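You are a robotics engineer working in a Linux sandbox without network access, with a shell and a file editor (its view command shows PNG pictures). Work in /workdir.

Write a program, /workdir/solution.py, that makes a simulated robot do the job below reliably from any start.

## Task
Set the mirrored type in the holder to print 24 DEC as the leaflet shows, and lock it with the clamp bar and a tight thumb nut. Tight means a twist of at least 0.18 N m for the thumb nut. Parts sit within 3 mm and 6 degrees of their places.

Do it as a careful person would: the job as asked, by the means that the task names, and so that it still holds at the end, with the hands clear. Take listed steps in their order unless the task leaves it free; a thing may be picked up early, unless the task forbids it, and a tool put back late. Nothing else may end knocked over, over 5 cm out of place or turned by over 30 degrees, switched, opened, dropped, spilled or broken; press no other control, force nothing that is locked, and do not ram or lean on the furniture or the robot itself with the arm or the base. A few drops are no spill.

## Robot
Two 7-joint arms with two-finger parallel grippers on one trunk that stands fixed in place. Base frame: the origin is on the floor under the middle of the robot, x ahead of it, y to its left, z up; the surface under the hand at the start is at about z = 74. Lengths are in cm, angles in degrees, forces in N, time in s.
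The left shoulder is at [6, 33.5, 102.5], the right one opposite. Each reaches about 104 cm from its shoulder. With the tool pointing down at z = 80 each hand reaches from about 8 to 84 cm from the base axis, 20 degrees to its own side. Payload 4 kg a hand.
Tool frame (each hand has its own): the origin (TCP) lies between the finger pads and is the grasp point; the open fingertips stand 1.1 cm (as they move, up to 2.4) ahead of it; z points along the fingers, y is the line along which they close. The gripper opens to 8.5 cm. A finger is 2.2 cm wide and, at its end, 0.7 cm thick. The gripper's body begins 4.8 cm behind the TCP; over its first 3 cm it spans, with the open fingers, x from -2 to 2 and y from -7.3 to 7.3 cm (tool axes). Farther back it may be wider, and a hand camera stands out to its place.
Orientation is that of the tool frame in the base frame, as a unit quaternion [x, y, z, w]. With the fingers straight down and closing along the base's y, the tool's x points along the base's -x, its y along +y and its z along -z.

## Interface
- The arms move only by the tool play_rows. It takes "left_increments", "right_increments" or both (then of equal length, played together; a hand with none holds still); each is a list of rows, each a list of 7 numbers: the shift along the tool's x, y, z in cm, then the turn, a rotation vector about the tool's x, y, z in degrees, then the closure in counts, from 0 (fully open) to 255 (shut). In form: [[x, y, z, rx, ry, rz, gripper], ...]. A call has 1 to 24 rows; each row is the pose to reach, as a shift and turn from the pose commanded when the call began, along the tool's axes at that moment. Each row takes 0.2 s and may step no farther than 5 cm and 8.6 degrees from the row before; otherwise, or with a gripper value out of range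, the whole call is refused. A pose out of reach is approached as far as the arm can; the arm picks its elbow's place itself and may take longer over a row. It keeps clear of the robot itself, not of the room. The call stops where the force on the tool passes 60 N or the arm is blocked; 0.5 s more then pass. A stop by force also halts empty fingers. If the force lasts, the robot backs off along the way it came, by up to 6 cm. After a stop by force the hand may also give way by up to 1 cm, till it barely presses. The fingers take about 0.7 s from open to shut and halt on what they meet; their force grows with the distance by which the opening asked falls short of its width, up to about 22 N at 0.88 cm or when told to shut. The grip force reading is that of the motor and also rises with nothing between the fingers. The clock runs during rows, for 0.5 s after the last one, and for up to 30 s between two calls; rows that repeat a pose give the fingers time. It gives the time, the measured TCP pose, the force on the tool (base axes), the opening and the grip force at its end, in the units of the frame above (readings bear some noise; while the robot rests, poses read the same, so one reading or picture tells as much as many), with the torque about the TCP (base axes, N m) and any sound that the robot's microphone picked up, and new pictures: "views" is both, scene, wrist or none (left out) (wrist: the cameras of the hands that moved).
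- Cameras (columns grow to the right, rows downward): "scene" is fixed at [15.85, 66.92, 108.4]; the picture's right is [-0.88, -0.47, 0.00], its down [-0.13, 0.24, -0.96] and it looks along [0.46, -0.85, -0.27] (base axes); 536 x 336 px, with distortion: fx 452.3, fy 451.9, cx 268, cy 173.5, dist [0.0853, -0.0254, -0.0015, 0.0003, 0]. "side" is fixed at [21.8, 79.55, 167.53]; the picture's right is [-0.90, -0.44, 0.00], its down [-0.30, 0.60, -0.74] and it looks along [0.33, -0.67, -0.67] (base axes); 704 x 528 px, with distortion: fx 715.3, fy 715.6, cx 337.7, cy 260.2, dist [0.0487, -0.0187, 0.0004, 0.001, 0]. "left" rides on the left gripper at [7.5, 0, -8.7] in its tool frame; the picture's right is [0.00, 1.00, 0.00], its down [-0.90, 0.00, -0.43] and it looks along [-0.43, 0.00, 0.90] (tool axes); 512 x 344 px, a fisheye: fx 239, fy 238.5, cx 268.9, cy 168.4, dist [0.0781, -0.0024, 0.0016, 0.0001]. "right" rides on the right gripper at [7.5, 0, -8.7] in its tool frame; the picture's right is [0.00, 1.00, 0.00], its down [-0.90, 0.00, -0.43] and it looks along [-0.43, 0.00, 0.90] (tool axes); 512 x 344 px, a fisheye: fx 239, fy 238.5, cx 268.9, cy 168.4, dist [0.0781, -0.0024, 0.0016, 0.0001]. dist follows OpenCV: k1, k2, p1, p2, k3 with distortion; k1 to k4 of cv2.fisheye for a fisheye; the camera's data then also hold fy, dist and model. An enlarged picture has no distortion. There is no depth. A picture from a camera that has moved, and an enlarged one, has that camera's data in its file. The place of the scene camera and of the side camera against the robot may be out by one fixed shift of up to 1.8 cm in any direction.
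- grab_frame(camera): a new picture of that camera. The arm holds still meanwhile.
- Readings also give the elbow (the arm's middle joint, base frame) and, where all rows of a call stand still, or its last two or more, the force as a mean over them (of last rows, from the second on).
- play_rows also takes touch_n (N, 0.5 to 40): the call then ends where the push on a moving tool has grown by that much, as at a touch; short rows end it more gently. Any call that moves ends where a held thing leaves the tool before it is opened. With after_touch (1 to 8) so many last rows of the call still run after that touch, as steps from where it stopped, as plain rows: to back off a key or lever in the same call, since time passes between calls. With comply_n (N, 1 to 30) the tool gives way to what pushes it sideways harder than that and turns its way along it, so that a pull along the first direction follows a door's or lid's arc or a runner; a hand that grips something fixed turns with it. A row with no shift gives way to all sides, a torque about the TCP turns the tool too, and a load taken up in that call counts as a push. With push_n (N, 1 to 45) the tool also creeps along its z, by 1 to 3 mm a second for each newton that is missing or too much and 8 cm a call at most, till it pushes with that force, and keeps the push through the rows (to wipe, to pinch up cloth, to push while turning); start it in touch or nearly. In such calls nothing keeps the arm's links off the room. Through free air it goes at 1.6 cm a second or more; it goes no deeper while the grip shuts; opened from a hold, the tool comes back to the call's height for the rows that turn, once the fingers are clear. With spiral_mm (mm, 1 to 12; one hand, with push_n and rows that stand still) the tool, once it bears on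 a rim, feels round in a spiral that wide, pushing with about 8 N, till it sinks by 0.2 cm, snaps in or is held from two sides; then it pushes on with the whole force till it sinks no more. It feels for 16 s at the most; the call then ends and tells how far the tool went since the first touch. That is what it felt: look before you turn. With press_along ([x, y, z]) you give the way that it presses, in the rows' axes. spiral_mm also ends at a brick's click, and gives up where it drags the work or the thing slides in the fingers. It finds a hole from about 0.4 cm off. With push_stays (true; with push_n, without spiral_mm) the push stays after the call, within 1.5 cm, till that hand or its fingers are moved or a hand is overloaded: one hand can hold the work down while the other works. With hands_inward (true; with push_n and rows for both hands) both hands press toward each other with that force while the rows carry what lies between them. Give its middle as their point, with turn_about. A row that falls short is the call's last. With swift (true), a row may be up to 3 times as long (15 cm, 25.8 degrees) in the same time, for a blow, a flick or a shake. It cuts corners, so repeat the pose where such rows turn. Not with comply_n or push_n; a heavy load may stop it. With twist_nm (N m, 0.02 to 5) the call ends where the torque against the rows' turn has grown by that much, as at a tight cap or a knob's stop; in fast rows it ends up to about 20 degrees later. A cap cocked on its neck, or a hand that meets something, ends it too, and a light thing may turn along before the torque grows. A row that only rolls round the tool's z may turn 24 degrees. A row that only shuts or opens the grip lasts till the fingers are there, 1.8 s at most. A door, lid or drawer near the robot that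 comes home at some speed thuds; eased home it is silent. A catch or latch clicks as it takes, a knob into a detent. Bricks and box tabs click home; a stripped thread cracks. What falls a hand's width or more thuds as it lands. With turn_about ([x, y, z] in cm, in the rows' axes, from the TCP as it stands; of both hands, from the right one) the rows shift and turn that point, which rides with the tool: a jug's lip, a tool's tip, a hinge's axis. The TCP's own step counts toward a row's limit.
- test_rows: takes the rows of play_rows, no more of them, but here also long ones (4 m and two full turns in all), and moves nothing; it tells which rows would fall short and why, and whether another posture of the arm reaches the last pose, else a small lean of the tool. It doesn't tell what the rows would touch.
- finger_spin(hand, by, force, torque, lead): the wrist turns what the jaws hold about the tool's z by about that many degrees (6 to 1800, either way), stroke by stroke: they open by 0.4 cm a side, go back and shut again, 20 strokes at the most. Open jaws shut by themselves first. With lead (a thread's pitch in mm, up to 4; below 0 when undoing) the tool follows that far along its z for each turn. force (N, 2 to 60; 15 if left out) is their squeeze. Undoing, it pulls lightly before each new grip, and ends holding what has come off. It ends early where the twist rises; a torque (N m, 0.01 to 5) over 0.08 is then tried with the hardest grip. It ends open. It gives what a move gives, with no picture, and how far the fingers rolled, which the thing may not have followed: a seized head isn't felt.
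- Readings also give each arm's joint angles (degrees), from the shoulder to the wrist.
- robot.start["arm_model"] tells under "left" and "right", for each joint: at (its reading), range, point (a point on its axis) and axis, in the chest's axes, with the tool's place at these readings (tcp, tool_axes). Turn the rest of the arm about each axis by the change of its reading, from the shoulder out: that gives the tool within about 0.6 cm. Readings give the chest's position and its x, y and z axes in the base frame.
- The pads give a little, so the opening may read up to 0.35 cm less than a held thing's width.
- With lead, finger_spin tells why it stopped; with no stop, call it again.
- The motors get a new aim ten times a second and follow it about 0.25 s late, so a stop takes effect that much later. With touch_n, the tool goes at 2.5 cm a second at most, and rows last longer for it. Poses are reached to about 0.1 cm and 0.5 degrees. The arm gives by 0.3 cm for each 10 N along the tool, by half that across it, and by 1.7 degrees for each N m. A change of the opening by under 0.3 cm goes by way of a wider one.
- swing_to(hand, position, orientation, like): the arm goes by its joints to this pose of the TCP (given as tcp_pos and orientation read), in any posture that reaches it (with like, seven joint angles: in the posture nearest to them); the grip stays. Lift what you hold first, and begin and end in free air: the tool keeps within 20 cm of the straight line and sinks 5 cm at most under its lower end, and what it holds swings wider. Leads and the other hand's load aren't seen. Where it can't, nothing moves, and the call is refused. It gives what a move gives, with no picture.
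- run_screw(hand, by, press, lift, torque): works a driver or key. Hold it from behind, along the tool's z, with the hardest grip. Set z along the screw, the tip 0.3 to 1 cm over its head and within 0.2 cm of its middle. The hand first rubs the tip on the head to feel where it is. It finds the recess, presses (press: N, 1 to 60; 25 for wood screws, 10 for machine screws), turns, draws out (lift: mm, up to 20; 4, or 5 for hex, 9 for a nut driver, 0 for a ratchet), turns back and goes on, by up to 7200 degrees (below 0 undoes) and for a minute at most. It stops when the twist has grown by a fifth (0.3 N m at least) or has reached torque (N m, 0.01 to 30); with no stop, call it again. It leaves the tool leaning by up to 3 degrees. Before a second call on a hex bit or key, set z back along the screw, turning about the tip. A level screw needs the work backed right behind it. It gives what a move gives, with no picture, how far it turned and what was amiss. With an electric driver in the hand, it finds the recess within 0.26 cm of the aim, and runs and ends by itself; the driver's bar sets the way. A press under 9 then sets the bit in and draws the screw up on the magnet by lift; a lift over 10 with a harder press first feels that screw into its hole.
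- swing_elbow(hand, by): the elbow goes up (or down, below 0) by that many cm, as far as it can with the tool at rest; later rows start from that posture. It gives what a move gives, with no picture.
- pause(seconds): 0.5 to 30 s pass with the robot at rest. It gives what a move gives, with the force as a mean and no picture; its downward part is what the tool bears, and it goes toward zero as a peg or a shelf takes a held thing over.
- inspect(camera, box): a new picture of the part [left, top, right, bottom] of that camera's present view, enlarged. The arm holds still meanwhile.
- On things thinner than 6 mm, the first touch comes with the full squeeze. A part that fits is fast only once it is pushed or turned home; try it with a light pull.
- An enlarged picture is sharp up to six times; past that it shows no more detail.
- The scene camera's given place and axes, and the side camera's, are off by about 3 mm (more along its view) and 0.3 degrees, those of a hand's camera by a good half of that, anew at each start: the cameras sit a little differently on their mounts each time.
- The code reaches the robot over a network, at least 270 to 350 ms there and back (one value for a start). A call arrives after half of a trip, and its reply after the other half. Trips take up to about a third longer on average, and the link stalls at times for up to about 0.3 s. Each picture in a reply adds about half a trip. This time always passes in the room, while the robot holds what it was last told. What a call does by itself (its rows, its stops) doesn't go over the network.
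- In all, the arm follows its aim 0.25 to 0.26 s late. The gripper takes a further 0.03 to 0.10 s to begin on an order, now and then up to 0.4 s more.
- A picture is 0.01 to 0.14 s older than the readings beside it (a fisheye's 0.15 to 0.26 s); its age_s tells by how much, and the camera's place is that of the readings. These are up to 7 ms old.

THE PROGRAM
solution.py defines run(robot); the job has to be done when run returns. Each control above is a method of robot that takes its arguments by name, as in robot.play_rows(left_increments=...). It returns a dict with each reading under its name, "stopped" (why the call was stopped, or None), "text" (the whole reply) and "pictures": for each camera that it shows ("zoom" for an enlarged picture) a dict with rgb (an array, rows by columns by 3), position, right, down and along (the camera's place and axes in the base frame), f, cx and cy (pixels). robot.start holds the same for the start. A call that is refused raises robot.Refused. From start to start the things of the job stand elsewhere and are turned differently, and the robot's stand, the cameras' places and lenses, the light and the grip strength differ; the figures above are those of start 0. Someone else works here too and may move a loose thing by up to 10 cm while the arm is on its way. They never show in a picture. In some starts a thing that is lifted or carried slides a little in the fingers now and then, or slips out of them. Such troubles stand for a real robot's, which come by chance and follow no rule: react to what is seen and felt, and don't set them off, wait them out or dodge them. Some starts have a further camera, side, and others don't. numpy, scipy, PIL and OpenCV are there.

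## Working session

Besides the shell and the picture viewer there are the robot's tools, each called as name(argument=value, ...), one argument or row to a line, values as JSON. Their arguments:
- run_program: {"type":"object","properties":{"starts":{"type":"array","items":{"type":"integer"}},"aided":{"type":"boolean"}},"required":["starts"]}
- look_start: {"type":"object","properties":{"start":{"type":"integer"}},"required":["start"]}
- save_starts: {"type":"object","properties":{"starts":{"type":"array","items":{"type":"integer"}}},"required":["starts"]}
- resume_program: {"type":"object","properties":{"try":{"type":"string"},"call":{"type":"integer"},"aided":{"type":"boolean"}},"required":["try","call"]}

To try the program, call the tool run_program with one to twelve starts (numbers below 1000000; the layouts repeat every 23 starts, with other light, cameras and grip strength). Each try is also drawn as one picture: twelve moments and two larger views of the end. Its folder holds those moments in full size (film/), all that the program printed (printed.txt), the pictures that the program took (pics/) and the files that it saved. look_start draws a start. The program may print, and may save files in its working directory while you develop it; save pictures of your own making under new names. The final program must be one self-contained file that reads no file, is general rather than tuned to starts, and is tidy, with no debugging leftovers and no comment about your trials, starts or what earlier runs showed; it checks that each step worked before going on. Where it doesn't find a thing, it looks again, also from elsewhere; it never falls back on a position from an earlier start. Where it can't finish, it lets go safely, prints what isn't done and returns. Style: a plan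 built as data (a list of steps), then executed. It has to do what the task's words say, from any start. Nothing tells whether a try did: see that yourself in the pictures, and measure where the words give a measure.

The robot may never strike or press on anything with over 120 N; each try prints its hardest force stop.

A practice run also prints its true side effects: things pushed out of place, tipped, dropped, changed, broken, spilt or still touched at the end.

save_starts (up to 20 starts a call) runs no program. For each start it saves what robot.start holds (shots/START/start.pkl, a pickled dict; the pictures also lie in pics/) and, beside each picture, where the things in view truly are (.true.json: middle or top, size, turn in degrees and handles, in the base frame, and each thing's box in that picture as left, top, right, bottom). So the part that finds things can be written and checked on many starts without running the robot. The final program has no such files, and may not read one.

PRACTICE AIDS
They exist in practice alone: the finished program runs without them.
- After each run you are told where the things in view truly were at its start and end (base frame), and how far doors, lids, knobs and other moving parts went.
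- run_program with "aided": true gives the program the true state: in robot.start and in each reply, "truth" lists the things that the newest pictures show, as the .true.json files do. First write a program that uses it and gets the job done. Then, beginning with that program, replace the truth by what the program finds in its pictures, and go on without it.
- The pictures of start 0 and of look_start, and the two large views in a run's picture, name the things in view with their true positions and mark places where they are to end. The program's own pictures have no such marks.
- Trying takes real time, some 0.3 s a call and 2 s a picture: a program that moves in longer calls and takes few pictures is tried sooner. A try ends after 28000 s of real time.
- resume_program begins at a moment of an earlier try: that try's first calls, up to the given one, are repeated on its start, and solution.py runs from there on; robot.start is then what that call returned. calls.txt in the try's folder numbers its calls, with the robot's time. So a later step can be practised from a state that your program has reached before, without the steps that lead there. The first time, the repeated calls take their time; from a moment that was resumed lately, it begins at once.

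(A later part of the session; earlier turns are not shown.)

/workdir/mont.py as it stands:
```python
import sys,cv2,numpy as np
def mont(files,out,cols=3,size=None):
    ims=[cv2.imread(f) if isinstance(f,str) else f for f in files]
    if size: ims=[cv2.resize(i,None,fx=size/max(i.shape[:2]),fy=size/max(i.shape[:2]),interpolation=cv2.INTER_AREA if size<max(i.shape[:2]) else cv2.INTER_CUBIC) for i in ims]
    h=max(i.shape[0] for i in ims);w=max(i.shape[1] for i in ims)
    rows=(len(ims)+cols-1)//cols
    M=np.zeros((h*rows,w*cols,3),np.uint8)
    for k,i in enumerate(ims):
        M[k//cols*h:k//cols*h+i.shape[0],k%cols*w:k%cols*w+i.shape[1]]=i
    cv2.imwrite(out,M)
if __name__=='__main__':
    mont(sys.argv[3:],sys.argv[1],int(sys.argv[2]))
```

run_program(
  starts=[0],
)

```text
start 0: the program ran to its end; ended at 151 s after 103 calls; force stops 0; side effects: none; picture: runs/005_start0/film.png
truly, at the start (base frame, cm): letter c block middle [68.1, 12.4, 75.5], turned -170.0 degrees; letter d block middle [47.1, 17.6, 75.5], turned -71.0 degrees; letter e block middle [50.8, 2.2, 75.5], turned 38.0 degrees; figure two block middle [61.5, -13.7, 76.1], turned 80.0 degrees; blank spacer middle [51.7, -11.6, 75.5], turned -132.0 degrees; figure four block middle [42.3, -14.7, 75.5], turned 86.0 degrees; clamp bar middle [74.0, -17.4, 74.5], turned 96.0 degrees; thumb nut middle [74.5, 5.9, 75.3], turned 170.0 degrees; letter a block middle [55.3, 21.5, 76.1], turned -88.0 degrees; figure five block middle [55.3, -16.5, 76.1], turned -87.0 degrees; letter n block middle [55.3, 33.5, 76.1], turned -87.0 degrees; figure six block middle [61.9, -25.5, 76.1], turned -85.0 degrees; leaflet middle [88.5, -2.2, 87.3], turned -90.0 degrees
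truly, at the end (base frame, cm): letter c block middle [68.1, 12.4, 75.5], turned -170.0 degrees; letter d block middle [47.1, 17.6, 75.5], turned -71.0 degrees; letter e block middle [50.8, 2.2, 75.5], turned 38.0 degrees; figure two block middle [61.5, -13.7, 76.1], turned 80.0 degrees; blank spacer middle [51.7, -11.6, 75.5], turned -132.0 degrees; figure four block middle [42.3, -14.7, 75.5], turned 86.0 degrees; clamp bar middle [74.0, -17.4, 74.5], turned 96.0 degrees; thumb nut middle [74.5, 5.9, 75.3], turned 170.0 degrees; figure six block middle [61.9, -25.5, 76.1], turned -85.0 degrees; figure five block middle [55.3, -16.5, 76.1], turned -87.0 degrees; leaflet middle [88.5, -2.2, 87.3], turned -90.0 degrees; letter n block middle [55.3, 33.5, 76.1], turned -87.0 degrees; letter a block middle [55.3, 21.5, 76.1], turned -88.0 degrees
.4, 106.2, 89.7, 101.0, 175.3] 8.54
left err [-5.48  5.47 -0.24] [-1.49 -3.21 -9.3 ] None [15.8, 79.7, -98.2, 4.5, 96.9, 97.5, 168.7] 8.54
left err [ 0.03 -0.15 -0.32] [ 0.07 -0.04  0.25] None [-0.1, 83.5, -95.3, 66.5, 104.6, 89.6, 114.0] 8.54
left err [-1.22 -1.3  -0.36] [-1.19 -1.69 32.54] None [-5.7, 85.4, -100.9, 57.8, 94.2, 85.0, 175.4] 8.54
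left err [-0.32  0.13 -0.26] [ 0.   -0.11 -0.11] None [-69.0, 57.0, -111.6, 100.9, 52.8, 101.5, 137.7] 8.54
right err [ 0.24  0.59 -0.09] [ 0.   -0.11 -0.11] None [2.6, 65.8, -53.4, 43.4, 47.3, 85.6, 143.6] 8.53
right err [-0.27 -0.3   0.22] [-0.15  0.3   0.21] None [-5.0, 44.5, -47.9, 102.1, 65.6, 45.4, 102.6] 8.53
right err [-0.73  0.68 -0.23] [  1.    -0.94 -18.6 ] None [-23.2, 89.4, -109.1, 89.6, 91.5, 93.0, 175.3] 8.53
right err [ 0.03 -0.02 -0.1 ] [-0.11 -0.11  0.  ] None [-15.8, 76.8, -99.3, 94.4, 76.1, 98.1, 99.3] 8.53
right err [ 0.15 -0.16  0.26] [-0.13  0.08  0.09] None [-11.1, 54.1, -82.8, 132.3, 84.9, 71.1, 59.6] 8.53
right err [-0.2   0.1  -0.07] [ 0.28  0.24 -0.11] None [-30.8, 88.3, -111.1, 120.5, 80.3, 92.3, 168.4] 8.53
right err [ 0.   -0.07 -0.02] [-0.23 -0.23 -0.11] None [-11.4, 78.0, -96.6, 66.8, 81.7, 100.7, 123.0] 8.53
right err [-0.06  0.09  0.31] [0.03 0.3  0.47] None [-20.4, 66.3, -87.2, 114.2, 89.3, 78.9, 85.4] 8.53
right err [-0.52  0.33 -0.38] [  0.75  -0.79 -12.63] None [-28.0, 94.0, -115.5, 101.5, 91.0, 100.0, 175.2] 8.53
right err [ 0.15  0.05 -0.03] [0.   0.34 0.11] None [-14.3, 78.8, -96.2, 51.1, 84.9, 102.0, 142.1] 8.53
right err [-0.11 -0.02 -0.08] [-0.21 -0.15 -0.15] None [-32.2, 79.1, -97.5, 108.2, 96.9, 89.1, 103.3] 8.53
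right err [-1.18  3.18  0.47] [  0.86  -2.67 -29.1 ] stopped in row 7 (right hand): the arm was blocked (forearm on something outside); the commanded pose is now the measured one [-36.2, 83.8, -103.3, 95.7, 87.3, 86.1, 170.4] 8.53
right err [-0.06 -0.12 -0.17] [ 0.11 -0.11 -0.34] None [-8.3, 76.4, -93.4, 72.3, 78.1, 97.1, 114.5] 8.53
right err [0.06 0.01 0.15] [ 0.09 -0.04  0.13] None [-11.2, 62.7, -82.3, 116.0, 88.2, 76.3, 75.0] 8.53
right err [-0.25  0.21  0.1 ] [ 0.24 -0.17 -5.03] None [-24.4, 89.5, -109.8, 103.6, 86.1, 93.8, 175.1] 8.53
right err [-4.    0.24 -0.28] [ 1.26 -1.84 10.33] None [12.4, 80.3, -110.4, 2.4, 109.1, 98.5, 175.5] 8.53
right err [-0.1   0.12  0.02] [-0.03  0.3  -0.47] None [-13.9, 90.0, -106.1, 79.1, 111.0, 96.8, 118.5] 8.53
right err [-1.63  1.39 -0.11] [  1.54  -2.13 -35.32] None [-19.7, 88.3, -104.8, 69.4, 96.3, 87.3, 175.5] 8.53
```

```bash
cd /workdir; head -c 5000 runs/005_start0/printed.txt; python3 - <<'E'
from mont import mont
R='runs/005_start0/'
mont([R+f'H{i}.png' for i in range(9)],'tmp/a.png',3,size=450)
E
```

```text
['Refused', 'start']
{'stopped': None, 'text': 'left hand would fall short: row 1, 2, 3 (row 1: joint 4 at its end (1 is at the shoulder); short by 8.1 cm and 0.0 degrees; another posture of the arm reaches the last pose)', 'left hand would fall short': 'row 1, 2, 3 (row 1: joint 4 at its end (1 is at the shoulder); short by 8.1 cm and 0.0 degrees; another posture of the arm reaches the last pose)', 'pictures': {}}
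{'stopped': None, 'text': 'every row is in reach', 'every row is in reach': '', 'pictures': {}}
right err [-0.21 -0.21  0.02] [ 0.   -0.11 -0.11] None [-76.0, 32.1, -86.2, 100.2, 32.7, 79.2, 163.7] 8.53
left err [-0.03  0.05 -0.07] [0. 0. 0.] None [16.0, 57.8, -34.5, 55.4, 29.9, 74.3, 135.0] 8.54
left err [-0.   -0.12  0.05] [ 0.05 -0.07 -0.22] None [31.1, 39.2, -14.5, 97.6, 49.3, 34.1, 99.9] 8.54
left err [ 0.02  0.13 -0.07] [-0.27  0.08  0.38] None [2.2, 48.8, -45.0, 87.1, 42.0, 45.3, 165.4] 8.54
left err [-0.7   1.78 -0.37] [-6.77 -2.86 21.54] None [0.2, 81.5, -99.8, 72.0, 86.9, 94.9, 175.2] 8.54
left err [-0.72 -4.15  0.8 ] [17.53  2.19 21.22] None [0.8, 84.9, -105.9, 72.0, 91.8, 99.4, 175.6] 8.54
left err [3.36 0.28 0.17] [-18.09   8.43 100.32] None [0.8, 84.9, -105.8, 72.2, 91.8, 99.3, 175.4] 8.54
left err [-0.71  7.06 -1.08] [-7.09 -2.69 21.28] None [0.8, 84.9, -105.8, 72.2, 91.8, 99.3, 175.4] 8.54
left err [ 0.1  -0.03  0.05] [ 0.11 -0.11 -0.23] None [13.1, 80.7, -100.2, 35.5, 93.0, 103.5, 131.1] 8.54
left err [ 0.01 -0.09  0.13] [-0.08 -0.06 -0.07] None [18.8, 75.1, -78.9, 48.3, 80.2, 104.0, 35.2] 8.54
left err [-0.56 -0.01 -0.09] [ 0.   -0.23  1.83] None [17.0, 79.0, -81.6, 1.0, 81.5, 100.6, 160.2] 8.54
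left err [0.13 0.12 0.1 ] [ 0.32 -0.15  0.17] None [-12.1, 72.0, -82.6, 87.7, 91.4, 78.6, 103.5] 8.54
left err [-1.25 -1.17 -0.25] [-1.38 -1.43 25.47] None [-19.3, 84.4, -99.9, 77.6, 88.6, 84.1, 175.5] 8.54
left err [ 0.02 -0.19  0.14] [0.23 0.11 0.34] None [-17.9, 75.8, -96.3, 86.4, 76.1, 97.2, 109.4] 8.54
left err [0.02 0.11 0.3 ] [-0.11  0.19 -0.02] None [-20.1, 59.5, -85.8, 128.5, 87.6, 74.0, 70.6] 8.54
left err [-0.08 -0.05 -0.41] [-0.18 -0.11  1.72] None [-24.8, 104.8, -130.1, 113.6, 90.5, 117.1, 175.5] 8.54
left err [-0.09 -0.06  0.16] [ 0.46 -0.23 -0.11] None [5.1, 78.9, -96.9, 62.5, 83.6, 101.5, 111.3] 8.54
left err [ 0.04  0.34 -0.22] [-0.38  0.08  0.17] None [2.5, 73.7, -89.8, 106.5, 93.4, 91.4, 70.9] 8.54
left err [-0.03 -0.37  0.21] [-0.02  0.15 -0.12] None [-13.3, 82.6, -100.8, 96.7, 82.4, 84.8, 175.2] 8.54
left err [-0.03  0.17  0.02] [-0.11 -0.11  0.  ] None [-18.0, 74.8, -91.6, 69.9, 76.2, 96.5, 127.1] 8.54
left err [ 0.11 -0.03 -0.39] [ 0.27 -0.04 -0.19] None [-28.2, 65.6, -86.4, 117.9, 90.3, 75.7, 88.7] 8.54
left err [-0.87 -0.75  0.2 ] [-1.01 -0.85 16.15] None [-34.5, 92.9, -115.3, 103.5, 88.8, 99.2, 175.4] 8.54
left err [ 0.   -0.01 -0.03] [ 0.23  0.11 -0.23] None [-30.5, 77.5, -96.7, 72.5, 79.9, 100.2, 136.5] 8.54
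left err [-0.08 -0.19  0.03] [ 0.17 -0.04  0.38] None [-46.7, 77.3, -99.7, 121.4, 93.7, 87.0, 103.4] 8.54
left err [-1.24 -1.06 -0.06] [-1.35 -1.52 28.68] None [-48.8, 95.0, -117.4, 106.2, 89.7, 101.0, 175.3] 8.54
left err [-5.48  5.47 -0.24] [-1.49 -3.21 -9.3 ] None [15.8, 79.7, -98.2, 4.5, 96.9, 97.5, 168.7] 8.54
left err [ 0.03 -0.15 -0.32] [ 0.07 -0.04  0.25] None [-0.1, 83.5, -95.3, 66.5, 104.6, 89.6, 114.0] 8.54
left err [-1.22 -1.3  -0.36] [-1.19 -1.69 32.54] None [-5.7, 85.4, -100.9, 57.8, 94.2, 85.0, 175.4] 8.54
left err [-0.32  0.13 -0.26] [ 0.   -0.11 -0.11] None [-69.0, 57.0, -111.6, 100.9, 52.8, 101.5, 137.7] 8.54
right err [ 0.24  0.59 -0.09] [ 0.   -0.11 -0.11] None [2.6, 65.8, -53.4, 43.4, 47.3, 85.6, 143.6] 8.53
right err [-0.27 -0.3   0.22] [-0.15  0.3   0.21] None [-5.0, 44.5, -47.9, 102.1, 65.6, 45.4, 102.6] 8.53
right err [-0.73  0.68 -0.23] [  1.    -0.94 -18.6 ] None [-23.2, 89.4, -109.1, 89.6, 91.5, 93.0, 175.3] 8.53
right err [ 0.03 -0.02 -0.1 ] [-0.11 -0.11  0.  ] None [-15.8, 76.8, -99.3, 94.4, 76.1, 98.1, 99.3] 8.53
right err [ 0.15 -0.16  0.26] [-0.13  0.08  0.09] None [-11.1, 54.1, -82.8, 132.3, 84.9, 71.1, 59.6] 8.53
right err [-0.2   0.1  -0.07] [ 0.28  0.24 -0.11] None [-30.8, 88.3, -111.1, 120.5, 80.3, 92.3, 168.4] 8.53
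right err [ 0.   -0.07 -0.02] [-0.23 -0.23 -0.11] None [-11.4, 78.0, -96.6, 66.8, 81.7, 100.7, 123.0] 8.53
right err [-0.06  0.09  0.31] [0.03 0.3  0.47] None [-20.4, 66.3, -87.2, 114.2, 89.3, 78.9, 85.4] 8.53
right err [-0.52  0.33 -0.38] [  0.75  -0.79 -12.63] None [-28.0, 94.0, -115.5, 101.5, 91.0, 100.0, 175.2] 8.53
right err [ 0.15  0.05 -0.03] [0.   0.34 0.11] None [-14.3, 78.8, -96.2, 51.1, 84.9, 102.0, 142.1] 8.53
right err [-0.11 -0.02 -0.08] [-0.21 -0.15 -0.15] None [-32.2, 79.1, -97.5, 108.2, 96.9, 89.1, 103.3] 8.53
right err [-1.18  3.18  0.47] [  0.86  -2.67 -29.1 ] stopped in row 7 (right hand): the arm was blocked (forearm on something outside); the commanded pose is now the measured one [-36.2, 83.8, -103.3, 95.7, 87.3, 86.1, 170.4] 8.53
right err [-0.06 -0.12 -0.17] [ 0.11 -0.11 -0.34] None
```

View /workdir/tmp/a.png

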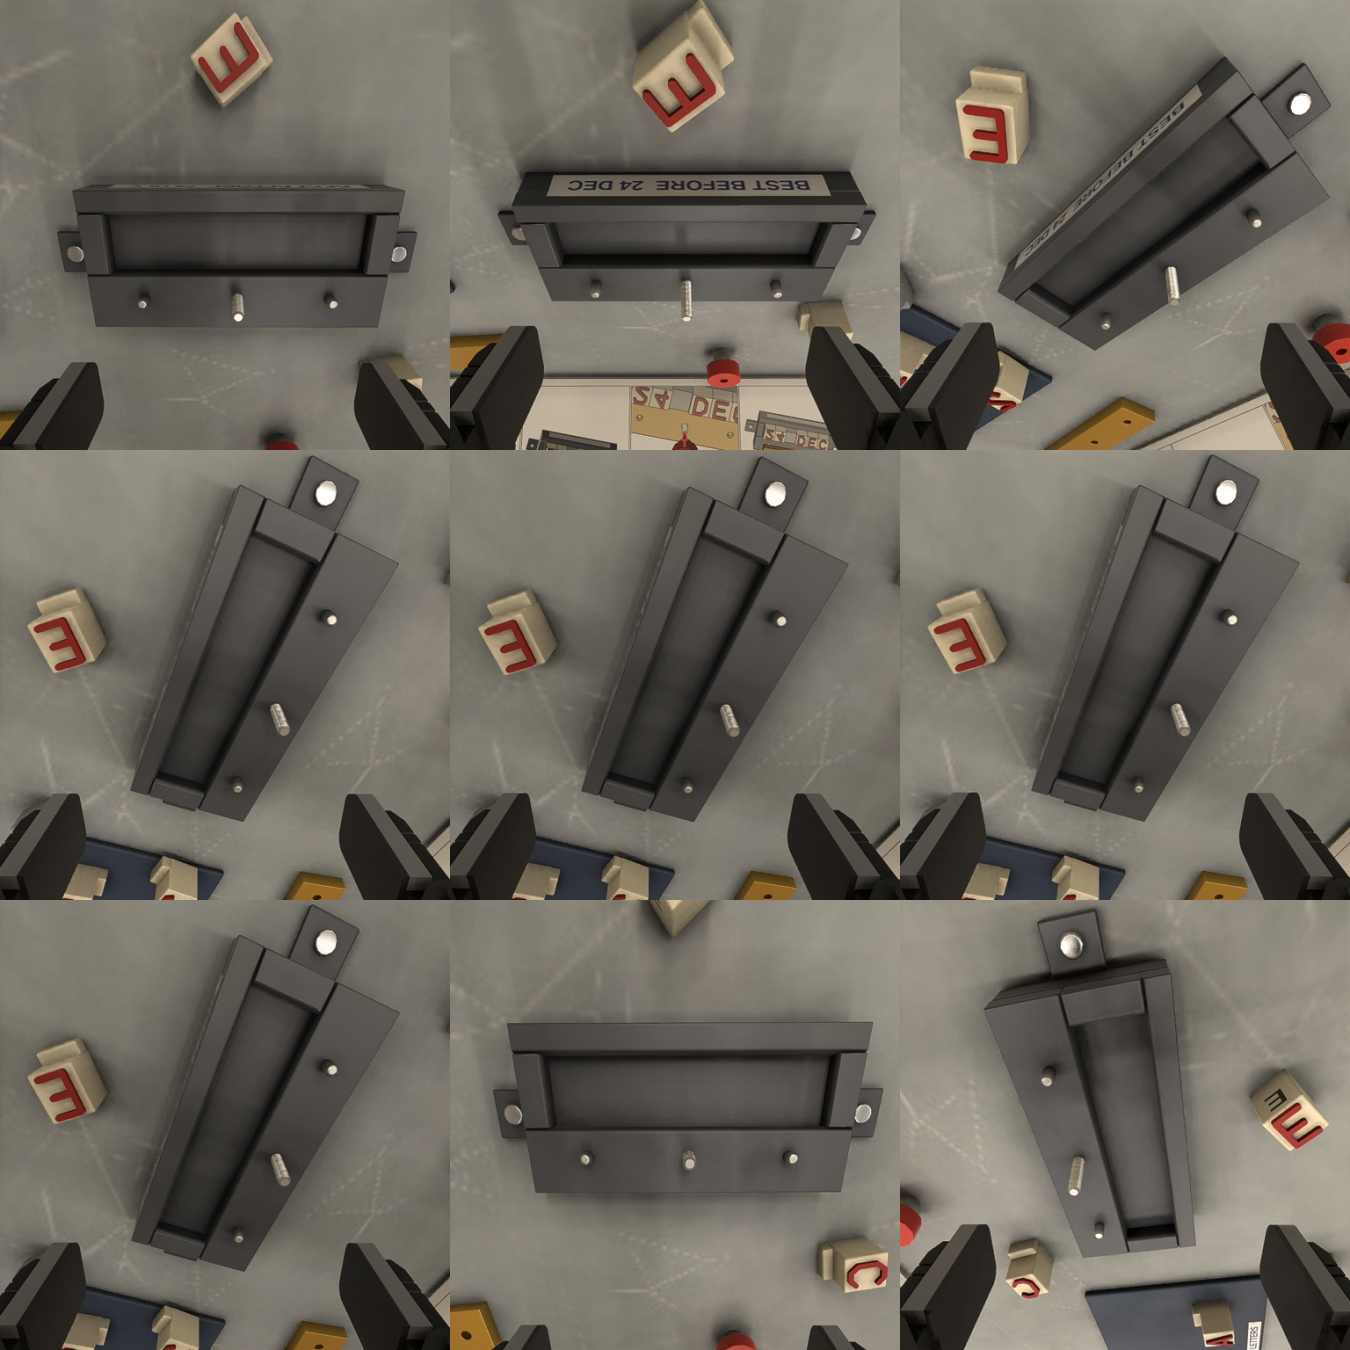

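```bash
cd /workdir; python3 - <<'E'
import pickle,numpy as np,glob
from scipy.spatial.transform import Rotation as Rot
from mont import mont
R='runs/005_start0/'
for n in ['H0','H1','H2','H3','H7','H8','c0','c1','d0','d1','e0','2_0','2_1','4_0','4_1','5_0','5_2']:
    p=pickle.load(open(R+n+'.pkl','rb'));Q=Rot.from_quat(p['quat'])
    print(n,np.round(Q.inv().apply(p['position']-p['tcp']),2),np.round(Q.inv().apply(p['along']),4),p['f'],p['cx'],p['cy'],p['box'],p['age_s'])
mont([R+f'{n}.png' for n in ['c0','d0','e0','a0','n0','2_0','4_0','5_0','6_0','sp_0','sp_1','sp_2','nut0','nut1','bar_0','bar_2']],'tmp/a.png',4,size=340)
E
```

```text
H0 [ 7.6  -0.02 -8.8 ] [-4.301e-01  3.000e-04  9.028e-01] 413.5 258.1 357.5 [148, 5, 388, 245] 0.211
H1 [ 7.54 -0.04 -8.8 ] [-0.4295 -0.      0.9031] 432.4 253.1 313.5 [151, 25, 389, 264] 0.196
H2 [ 7.56 -0.06 -8.79] [-4.300e-01 -1.000e-04  9.028e-01] 431.0 259.2 309.8 [148, 26, 387, 266] 0.208
H3 [ 7.56 -0.04 -8.79] [-4.300e-01  8.000e-04  9.028e-01] 417.9 239.5 335.5 [155, 14, 396, 256] 0.2
H7 [ 7.56 -0.01 -8.79] [-0.4288  0.      0.9034] 413.5 258.1 428.7 [149, 0, 387, 178] 0.193
H8 [ 7.5   0.05 -8.79] [-0.4293  0.0014  0.9031] 435.7 256.8 311.2 [150, 27, 387, 264] 0.216
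c0 [ 7.6  -0.02 -8.74] [-0.4295  0.0015  0.903 ] 1306.2 239.6 859.3 [232, 27, 311, 106] 0.209
c1 [ 7.53  0.03 -8.8 ] [-0.4294 -0.0016  0.9031] 1522.2 271.2 287.7 [227, 124, 306, 203] 0.204
d0 [ 7.57  0.01 -8.81] [-4.295e-01 -3.000e-04  9.031e-01] 1297.8 242.7 897.8 [232, 21, 310, 99] 0.196
d1 [ 7.56  0.03 -8.79] [-4.292e-01 -2.000e-04  9.032e-01] 1522.2 268.1 287.7 [228, 124, 306, 203] 0.201
e0 [ 7.58  0.02 -8.8 ] [-0.4292 -0.0015  0.9032] 1284.6 261.3 888.0 [229, 21, 307, 100] 0.201
2_0 [ 7.42 -0.06 -8.76] [-4.294e-01  5.000e-04  9.032e-01] 1260.6 306.5 904.0 [221, 17, 300, 96] 0.229
2_1 [ 7.39 -0.07 -8.68] [-4.294e-01 -2.000e-04  9.031e-01] 1543.1 235.1 265.2 [233, 128, 311, 206] 0.222
4_0 [ 7.42 -0.11 -8.76] [-4.287e-01  5.000e-04  9.035e-01] 1279.8 255.1 892.4 [229, 20, 309, 99] 0.204
4_1 [ 7.39 -0.06 -8.72] [-4.286e-01  5.000e-04  9.035e-01] 1522.2 245.4 294.7 [231, 123, 310, 202] 0.232
5_0 [ 7.47 -0.08 -8.73] [-0.4294  0.0018  0.9031] 1279.8 251.9 892.4 [230, 20, 309, 99] 0.22
5_2 [ 7.51 -0.09 -8.77] [-4.290e-01  1.000e-04  9.034e-01] 1484.3 242.3 274.6 [231, 125, 311, 206] 0.206
```

View /workdir/tmp/a.png

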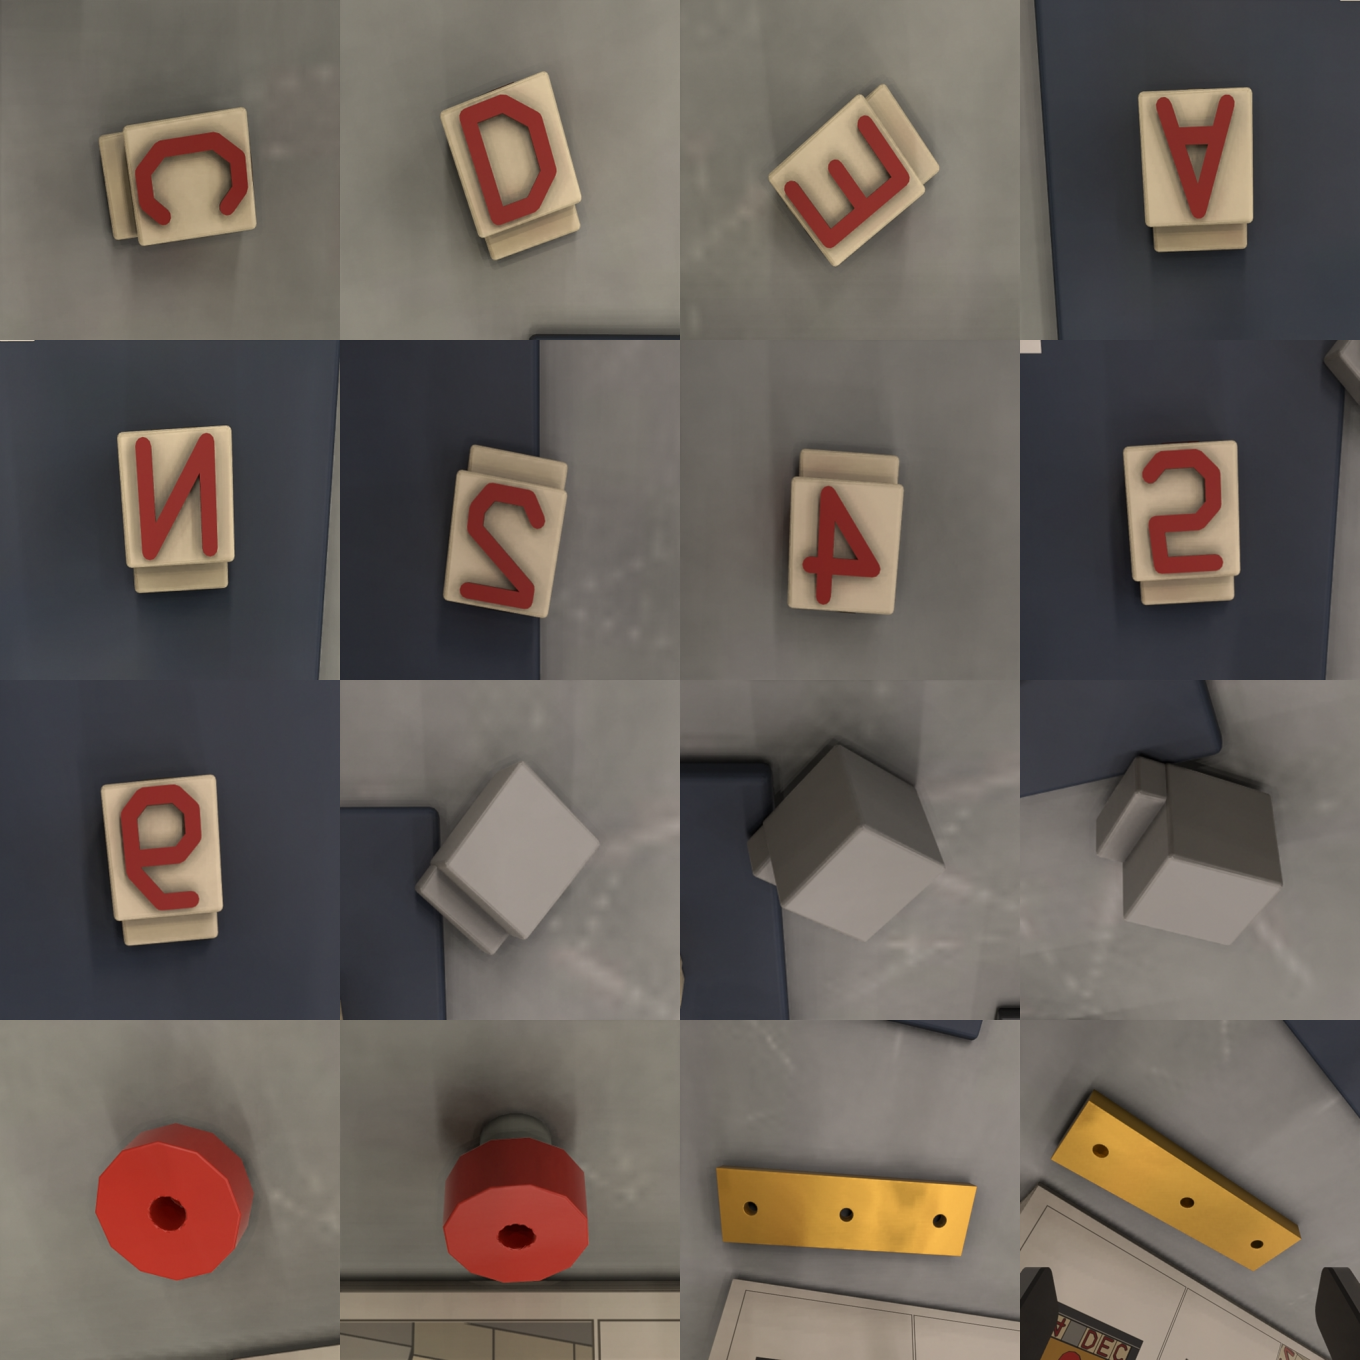

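```bash
cd /workdir; cat > dev/util.py <<'E'
import pickle,numpy as np,cv2
def load(f): return pickle.load(open(f+'.pkl','rb'))
def ray(p,u,v):
    d=p['along']+p['right']*(u-p['cx'])/p['f']+p['down']*(v-p['cy'])/p['f'];return d/np.linalg.norm(d)
def tri(obs):
    A=np.zeros((3,3));b=np.zeros(3)
    for p,u,v in obs:
        d=ray(p,u,v);M=np.eye(3)-np.outer(d,d);A+=M;b+=M@p['position']
    return np.linalg.solve(A,b)
def rect(p,o,ex,ey,hw,hh,s,grid=0):
    xs=np.arange(-hw*s,hw*s+1)/s;ys=np.arange(hh*s,-hh*s-1,-1)/s
    P=np.array(o)+xs[None,:,None]*np.array(ex)+ys[:,None,None]*np.array(ey)-p['position']
    z=P@p['along'];im=cv2.remap(p['rgb'],(P@p['right']/z*p['f']+p['cx']).astype('f4'),(P@p['down']/z*p['f']+p['cy']).astype('f4'),cv2.INTER_CUBIC)
    im=np.ascontiguousarray(im[:,:,::-1])
    if grid:
        for x in np.arange(-np.floor(hw/grid)*grid,hw,grid):
            for y in np.arange(-np.floor(hh/grid)*grid,hh,grid):
                cv2.circle(im,(int(round((x+hw)*s)),int(round((hh-y)*s))),2 if abs(x)<1e-6 or abs(y)<1e-6 else 1,(0,255,0),-1)
    return im
E
python3 - <<'E'
import sys;sys.path.insert(0,'dev')
from util import *
R='runs/005_start0/';k=512/450
a=load(R+'H7');b=load(R+'H1')
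for n,pa,pb in [('fr',(58,123),(63,205)),('fl',(423,122),(416,205)),('br',(86,291),(101,300)),('bl',(388,291),(368,300)),('stud',(239,263),(236,316)),('pr',(134,259),(145,292)),('pl',(343,258),(327,292))]:
    print(n,tri([(a,pa[0]*k,pa[1]*k),(b,pb[0]*k,pb[1]*k)]).round(2))
from mont import mont
ims=[]
for n in ['Hs7','Hs1','Hs8','Hs2']:
    im=cv2.imread(R+n+'.png');ims.append(np.clip((im/255.)**.6*300,0,255).astype('u1'))
for n in ['H7','H8']:
    im=cv2.imread(R+n+'.png');ims.append(np.clip((im/255.)**.6*300,0,255).astype('u1'))
mont(ims,'tmp/a.png',3)
E
```

```text
fr [55.84 -5.31 76.56]
fl [55.86 10.51 76.57]
br [63.13 -5.4  76.5 ]
bl [63.2  10.48 76.46]
stud [61.43  2.54 78.77]
pr [61.45 -2.47 77.19]
pl [61.44  7.6  77.21]
```

View /workdir/tmp/a.png

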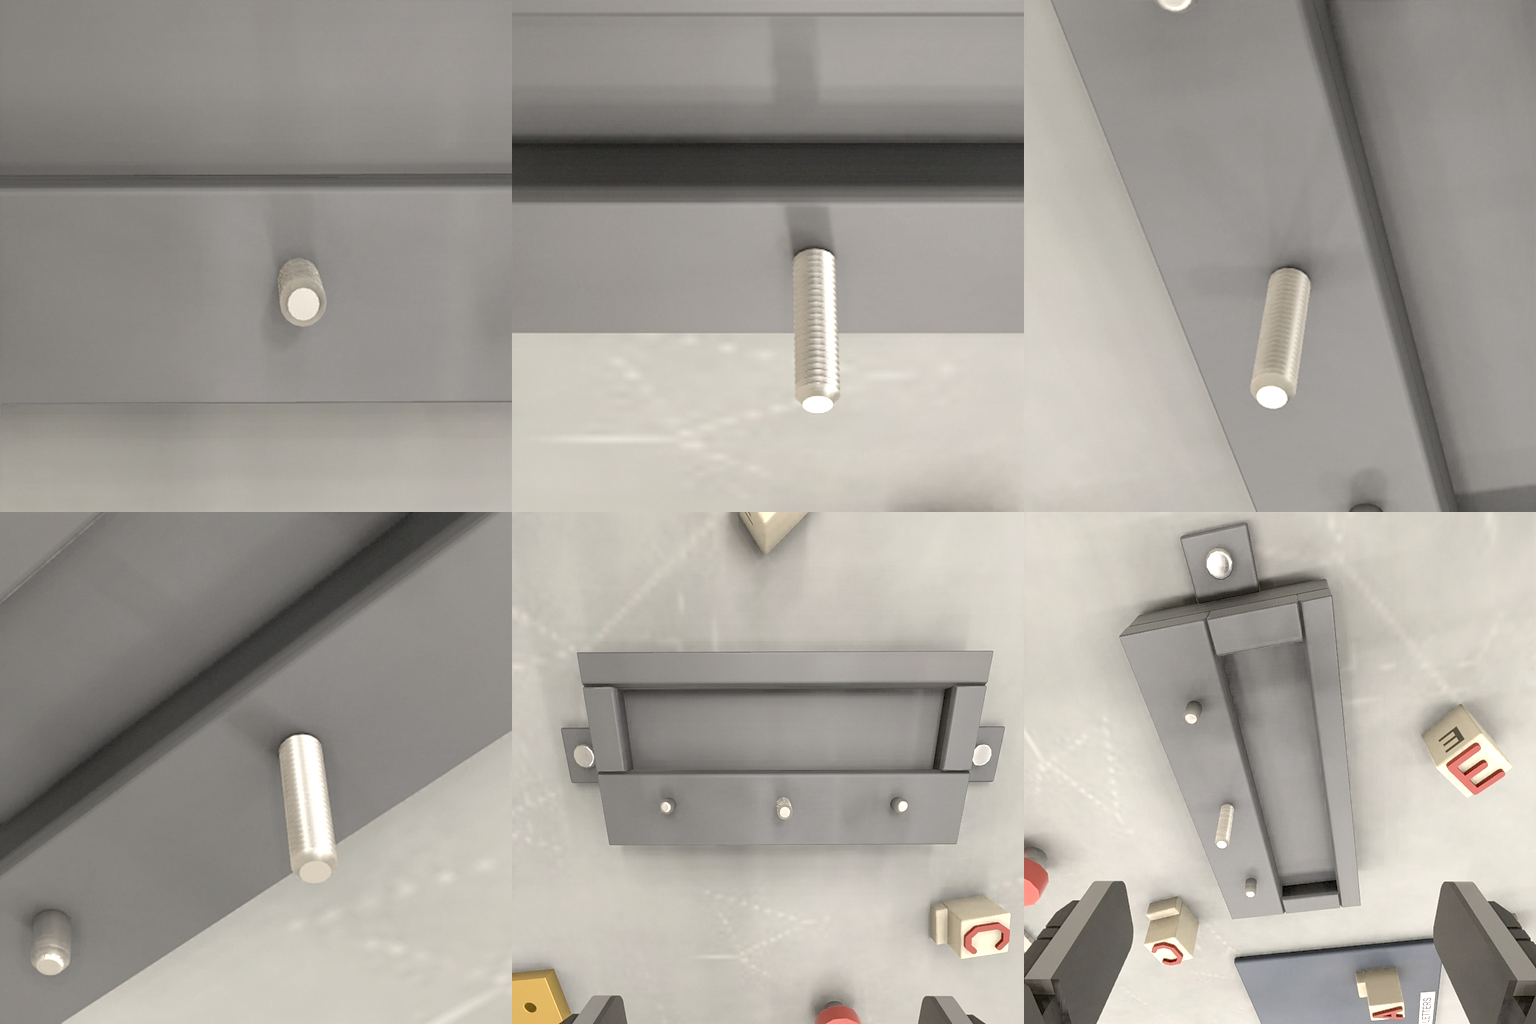

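```bash
cd /workdir; python3 - <<'E'
import sys;sys.path.insert(0,'dev')
from util import *
from mont import mont
R='runs/005_start0/'
import matplotlib
E
python3 - <<'E'
import sys;sys.path.insert(0,'/workdir/dev');sys.path.insert(0,'/workdir')
from util import *
from mont import mont
R='/workdir/runs/005_start0/'
# profiles across the holder, rectified at the top
def prof(n,z,axis):
    p=load(R+n);s=100
    if axis=='x':
        im=rect(p,[59.5,5,z],[1,0,0],[0,1,0],5,1.2,s).astype(float).mean(2).mean(0);t=59.5+np.arange(-500,501)/s
    else:
        im=rect(p,[58.6,2.5,z],[0,1,0],[-1,0,0],11,.5,s).astype(float).mean(2).mean(0);t=2.5+np.arange(-1100,1101)/s
    g=np.gradient(cv2.GaussianBlur(im[None],(0,0),1.5)[0])
    pk=[i for i in range(1,len(g)-1) if abs(g[i])>.35 and abs(g[i])>=abs(g[i-1]) and abs(g[i])>abs(g[i+1])]
    print(n,axis,'cam',p['position'].round(2),[(round(float(t[i]),2),round(float(g[i]),1)) for i in pk])
for n in ['H7','H0','H1','Hs7','Hs0','Hs1','H3','H8']: prof(n,76.5,'x')
for n in ['H7','H0','H3','H8']: prof(n,76.5,'y')
ims=[]
T={'c0':(68.1,12.4,77,-170),'d0':(47.1,17.6,77,-71),'e0':(50.8,2.2,77,38),'a0':(55.3,21.5,77.6,-88),'n0':(55.3,33.5,77.6,-87),'2_0':(61.5,-13.7,77.6,80),'4_0':(42.3,-14.7,77,86),'5_0':(55.3,-16.5,77.6,-87),'6_0':(61.9,-25.5,77.6,-85)}
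for n,(x,y,z,a) in T.items():
    a=np.radians(a);ex=np.array([np.cos(a),np.sin(a),0]);ey=np.array([-np.sin(a),np.cos(a),0])
    ims.append(rect(load(R+n),np.array([x,y,z])-.25*ey,ex,ey,1.5,1.8,110,.25))
mont(ims,'/workdir/tmp/a.png',5)
E
```

```text
H7 x cam [59.02  1.97 95.62] [(55.36, -0.4), (55.49, -1.2), (55.61, -0.9), (55.76, 1.0), (55.81, -6.8), (55.85, 5.8), (55.92, -0.6), (56.84, -5.7), (56.95, -0.7), (57.04, -1.4), (57.2, 1.7), (57.31, 2.1), (57.4, 1.2), (57.48, 0.4), (57.57, 0.4), (57.65, 0.4), (59.66, -0.6), (59.9, -0.9), (60.03, -4.2), (60.09, 0.8), (60.2, 6.4), (60.33, -1.0), (63.1, 0.4), (63.18, -3.6), (63.24, 3.9), (63.3, -0.7), (63.53, 0.7), (63.71, 0.7), (63.78, 0.5), (63.89, 0.6)]
H0 x cam [53.69  2.03 94.85] [(55.0, -1.1), (55.15, -1.1), (55.49, -0.8), (55.55, 4.8), (55.62, -4.9), (55.67, 3.0), (55.71, -5.0), (55.78, -2.4), (55.85, 4.9), (55.92, -1.3), (56.71, 0.6), (56.84, -4.7), (56.93, 2.7), (57.1, 0.8), (57.38, 0.7), (59.31, -0.8), (59.5, -0.9), (59.56, -1.3), (59.64, -0.9), (59.7, 0.8), (59.76, -3.9), (59.86, 0.6), (60.05, 1.6), (60.19, 4.7), (60.36, -0.4), (63.14, -1.3), (63.25, 3.5), (63.33, -1.3), (63.8, 0.5)]
H1 x cam [44.77  1.88 89.76] [(54.57, -7.3), (54.64, 4.4), (54.76, -4.3), (54.85, 5.0), (54.95, -7.2), (55.04, 11.3), (55.13, -0.6), (55.27, -0.7), (55.37, -12.2), (55.48, 1.2), (55.8, -0.9), (55.88, 7.0), (56.85, -4.8), (56.92, 3.7), (58.03, -0.4), (58.16, -0.5), (58.24, -0.6), (58.42, -0.6), (58.48, -0.7), (58.53, -0.5), (58.61, -0.4), (58.67, -0.4), (58.86, -1.1), (58.94, -1.4), (59.09, -2.7), (59.88, 0.9), (59.96, 1.5), (60.0, 1.4), (60.1, 1.1), (60.16, 1.7), (60.25, 3.9), (63.15, -0.5), (63.25, 5.7), (63.36, -1.4)]
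Hs7 x cam [59.01  1.97 95.61] [(57.89, 12.3), (59.89, -1.2), (60.03, -3.6), (60.1, 0.6), (60.2, 4.4), (60.3, -0.5), (63.2, -4.0), (63.24, 3.9), (63.4, 0.6), (63.45, 0.5), (63.52, 0.6), (63.77, 0.6), (64.42, 0.4)]
Hs0 x cam [53.69  2.03 94.88] [(57.79, 11.6), (59.32, -0.6), (59.36, -0.6), (59.58, -1.1), (59.64, -0.7), (59.78, -2.1), (59.85, 0.5), (60.05, 1.6), (60.22, 3.8), (63.22, -2.4), (63.26, 4.6), (63.42, 0.5), (64.14, 0.4)]
Hs1 x cam [44.76  1.89 89.75] [(56.67, 11.2), (56.86, -2.8), (56.92, 2.6), (58.07, -0.5), (58.33, -0.5), (58.4, -0.5), (58.93, -1.3), (59.04, -0.7), (59.09, -1.8), (59.87, 0.4), (59.94, 1.4), (60.04, 1.0), (60.16, 1.7), (60.27, 3.6), (60.38, -0.4), (63.2, -0.4), (63.26, 7.0), (63.38, 0.4)]
H3 x cam [54.9   9.36 93.53] [(55.36, -1.4), (55.46, -0.4), (55.69, -0.8), (55.81, -0.4), (55.86, 1.7), (55.94, 0.8), (56.03, -3.2), (56.09, 4.3), (56.15, -0.6), (57.07, -3.7), (57.15, 1.0), (57.4, 1.0), (57.72, 0.6), (59.5, -0.5), (59.56, -0.5), (59.88, -1.0), (60.02, -2.7), (60.09, 0.8), (60.27, 1.6), (60.42, 3.9), (63.38, -1.0), (63.45, 5.2), (63.52, -0.8), (64.06, 0.4)]
H8 x cam [56.95 -9.4  92.11] [(54.97, -0.4), (55.25, -0.6), (55.39, -0.5), (55.57, -0.7), (55.71, -0.4), (55.83, 0.4), (55.9, -3.5), (55.97, 4.7), (56.03, -0.7), (56.94, -5.8), (57.06, 1.8), (57.31, 0.9), (57.45, 0.5), (59.51, -0.4), (59.62, -0.6), (59.8, -1.2), (59.98, -3.0), (60.06, 1.2), (60.17, 0.6), (60.29, 5.4), (60.43, -0.4), (61.88, 1.1), (62.05, -1.5), (62.16, 2.4), (62.27, 0.8), (62.59, -2.8), (63.24, -1.9), (63.32, 5.0), (63.39, -0.7), (63.59, 0.5), (64.02, 0.4)]
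H7 y cam [59.02  1.97 95.62] [(-7.06, -0.6), (-6.98, -0.7), (-6.7, 0.7), (-6.63, -6.5), (-6.56, 1.0), (-6.51, -0.4), (-5.69, -0.4), (-5.64, -0.4), (-5.41, 1.8), (-4.41, -0.4), (-4.34, 3.0), (-4.27, -3.6), (-4.1, -1.8), (-3.93, -1.0), (-3.85, 3.8), (-3.72, 0.6), (8.13, -0.5), (8.62, -0.4), (8.82, -2.1), (8.92, -5.5), (9.0, 1.0), (9.1, 0.5), (9.22, 2.8), (9.42, 7.2), (9.5, -1.2), (10.55, -2.4), (10.61, 0.6), (10.87, 0.4), (11.54, 0.6), (11.59, -1.0), (11.66, 7.6), (11.73, -1.0), (12.46, -5.3), (12.55, -5.4)]
H0 y cam [53.69  2.03 94.85] [(-6.95, -0.5), (-6.71, -0.5), (-6.65, 1.0), (-6.58, -8.1), (-6.5, 1.8), (-6.22, 2.9), (-5.98, -0.5), (-5.82, -0.6), (-5.66, 1.1), (-5.56, -1.2), (-5.49, 2.7), (-5.43, -5.5), (-5.36, 0.7), (-4.4, -0.4), (-4.33, 2.5), (-4.25, -2.9), (-4.08, -1.8), (-3.9, -0.7), (-3.82, 3.1), (-3.68, 0.4), (1.31, 0.4), (5.14, -0.4), (8.83, -1.6), (8.94, -4.9), (9.03, 0.9), (9.11, 0.5), (9.25, 2.3), (9.45, 5.9), (9.53, -1.1), (10.53, -0.6), (10.61, 5.0), (10.69, -0.5), (10.78, -1.1), (11.0, 0.8), (11.09, 0.9), (11.18, -0.8), (11.23, 1.7), (11.3, -6.2), (11.39, 0.8), (11.58, -1.0), (11.66, 8.2), (11.73, -1.2), (13.41, -4.8)]
H3 y cam [54.9   9.36 93.53] [(-5.73, -0.4), (-5.62, 0.9), (-5.51, -6.9), (-5.4, 0.5), (-5.3, 1.8), (-5.2, -0.4), (-4.27, -0.5), (-4.18, 2.9), (-4.09, -2.7), (-3.91, -2.7), (-3.37, -0.4), (-3.27, 2.8), (-3.09, 0.4), (8.97, -0.4), (9.35, -3.2), (9.41, 0.7), (9.52, 2.9), (9.58, 7.6), (9.64, -0.9), (10.63, 0.4), (10.68, -7.4), (10.73, 2.7), (11.23, -1.2), (11.43, 2.5), (11.53, 1.0), (11.71, -0.9), (11.76, -1.0), (11.83, -0.8), (11.89, -1.0), (11.94, -1.3), (12.03, -1.5), (12.08, 0.4), (12.46, -3.3), (12.51, 12.1), (12.59, 0.8), (12.73, -3.0), (12.79, -3.2), (12.89, -3.2), (12.94, -3.2), (13.0, -3.2)]
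H8 y cam [56.95 -9.4  92.11] [(-8.42, 7.4), (-8.33, 6.7), (-8.24, -0.9), (-8.11, -5.5), (-8.07, -5.0), (-7.98, 6.5), (-7.92, -0.9), (-7.56, -0.5), (-7.38, 1.2), (-7.11, -1.3), (-7.04, -0.9), (-6.93, -0.9), (-6.53, -0.7), (-6.38, -3.3), (-6.21, -0.7), (-6.15, 2.7), (-6.07, 1.3), (-6.03, 1.3), (-5.96, 0.5), (-5.91, -1.3), (-5.87, 4.5), (-5.81, -0.6), (-5.68, -1.7), (-5.62, 8.4), (-5.56, -1.3), (-4.58, 1.1), (-4.46, -3.9), (-4.41, 1.6), (-4.36, -0.4), (-3.15, 0.4), (-3.02, 0.5), (-2.88, 0.5), (7.17, -1.3), (7.21, -1.3), (7.79, -0.7), (7.99, -3.2), (8.11, 0.5), (8.88, 1.8), (9.17, 4.2), (9.36, -0.5), (10.21, -0.7), (10.35, 4.6), (10.49, -0.5), (13.46, -0.5)]Traceback (most recent call last):
  File "<stdin>", line 5, in <module>
ModuleNotFoundError: No module named 'matplotlib'
```

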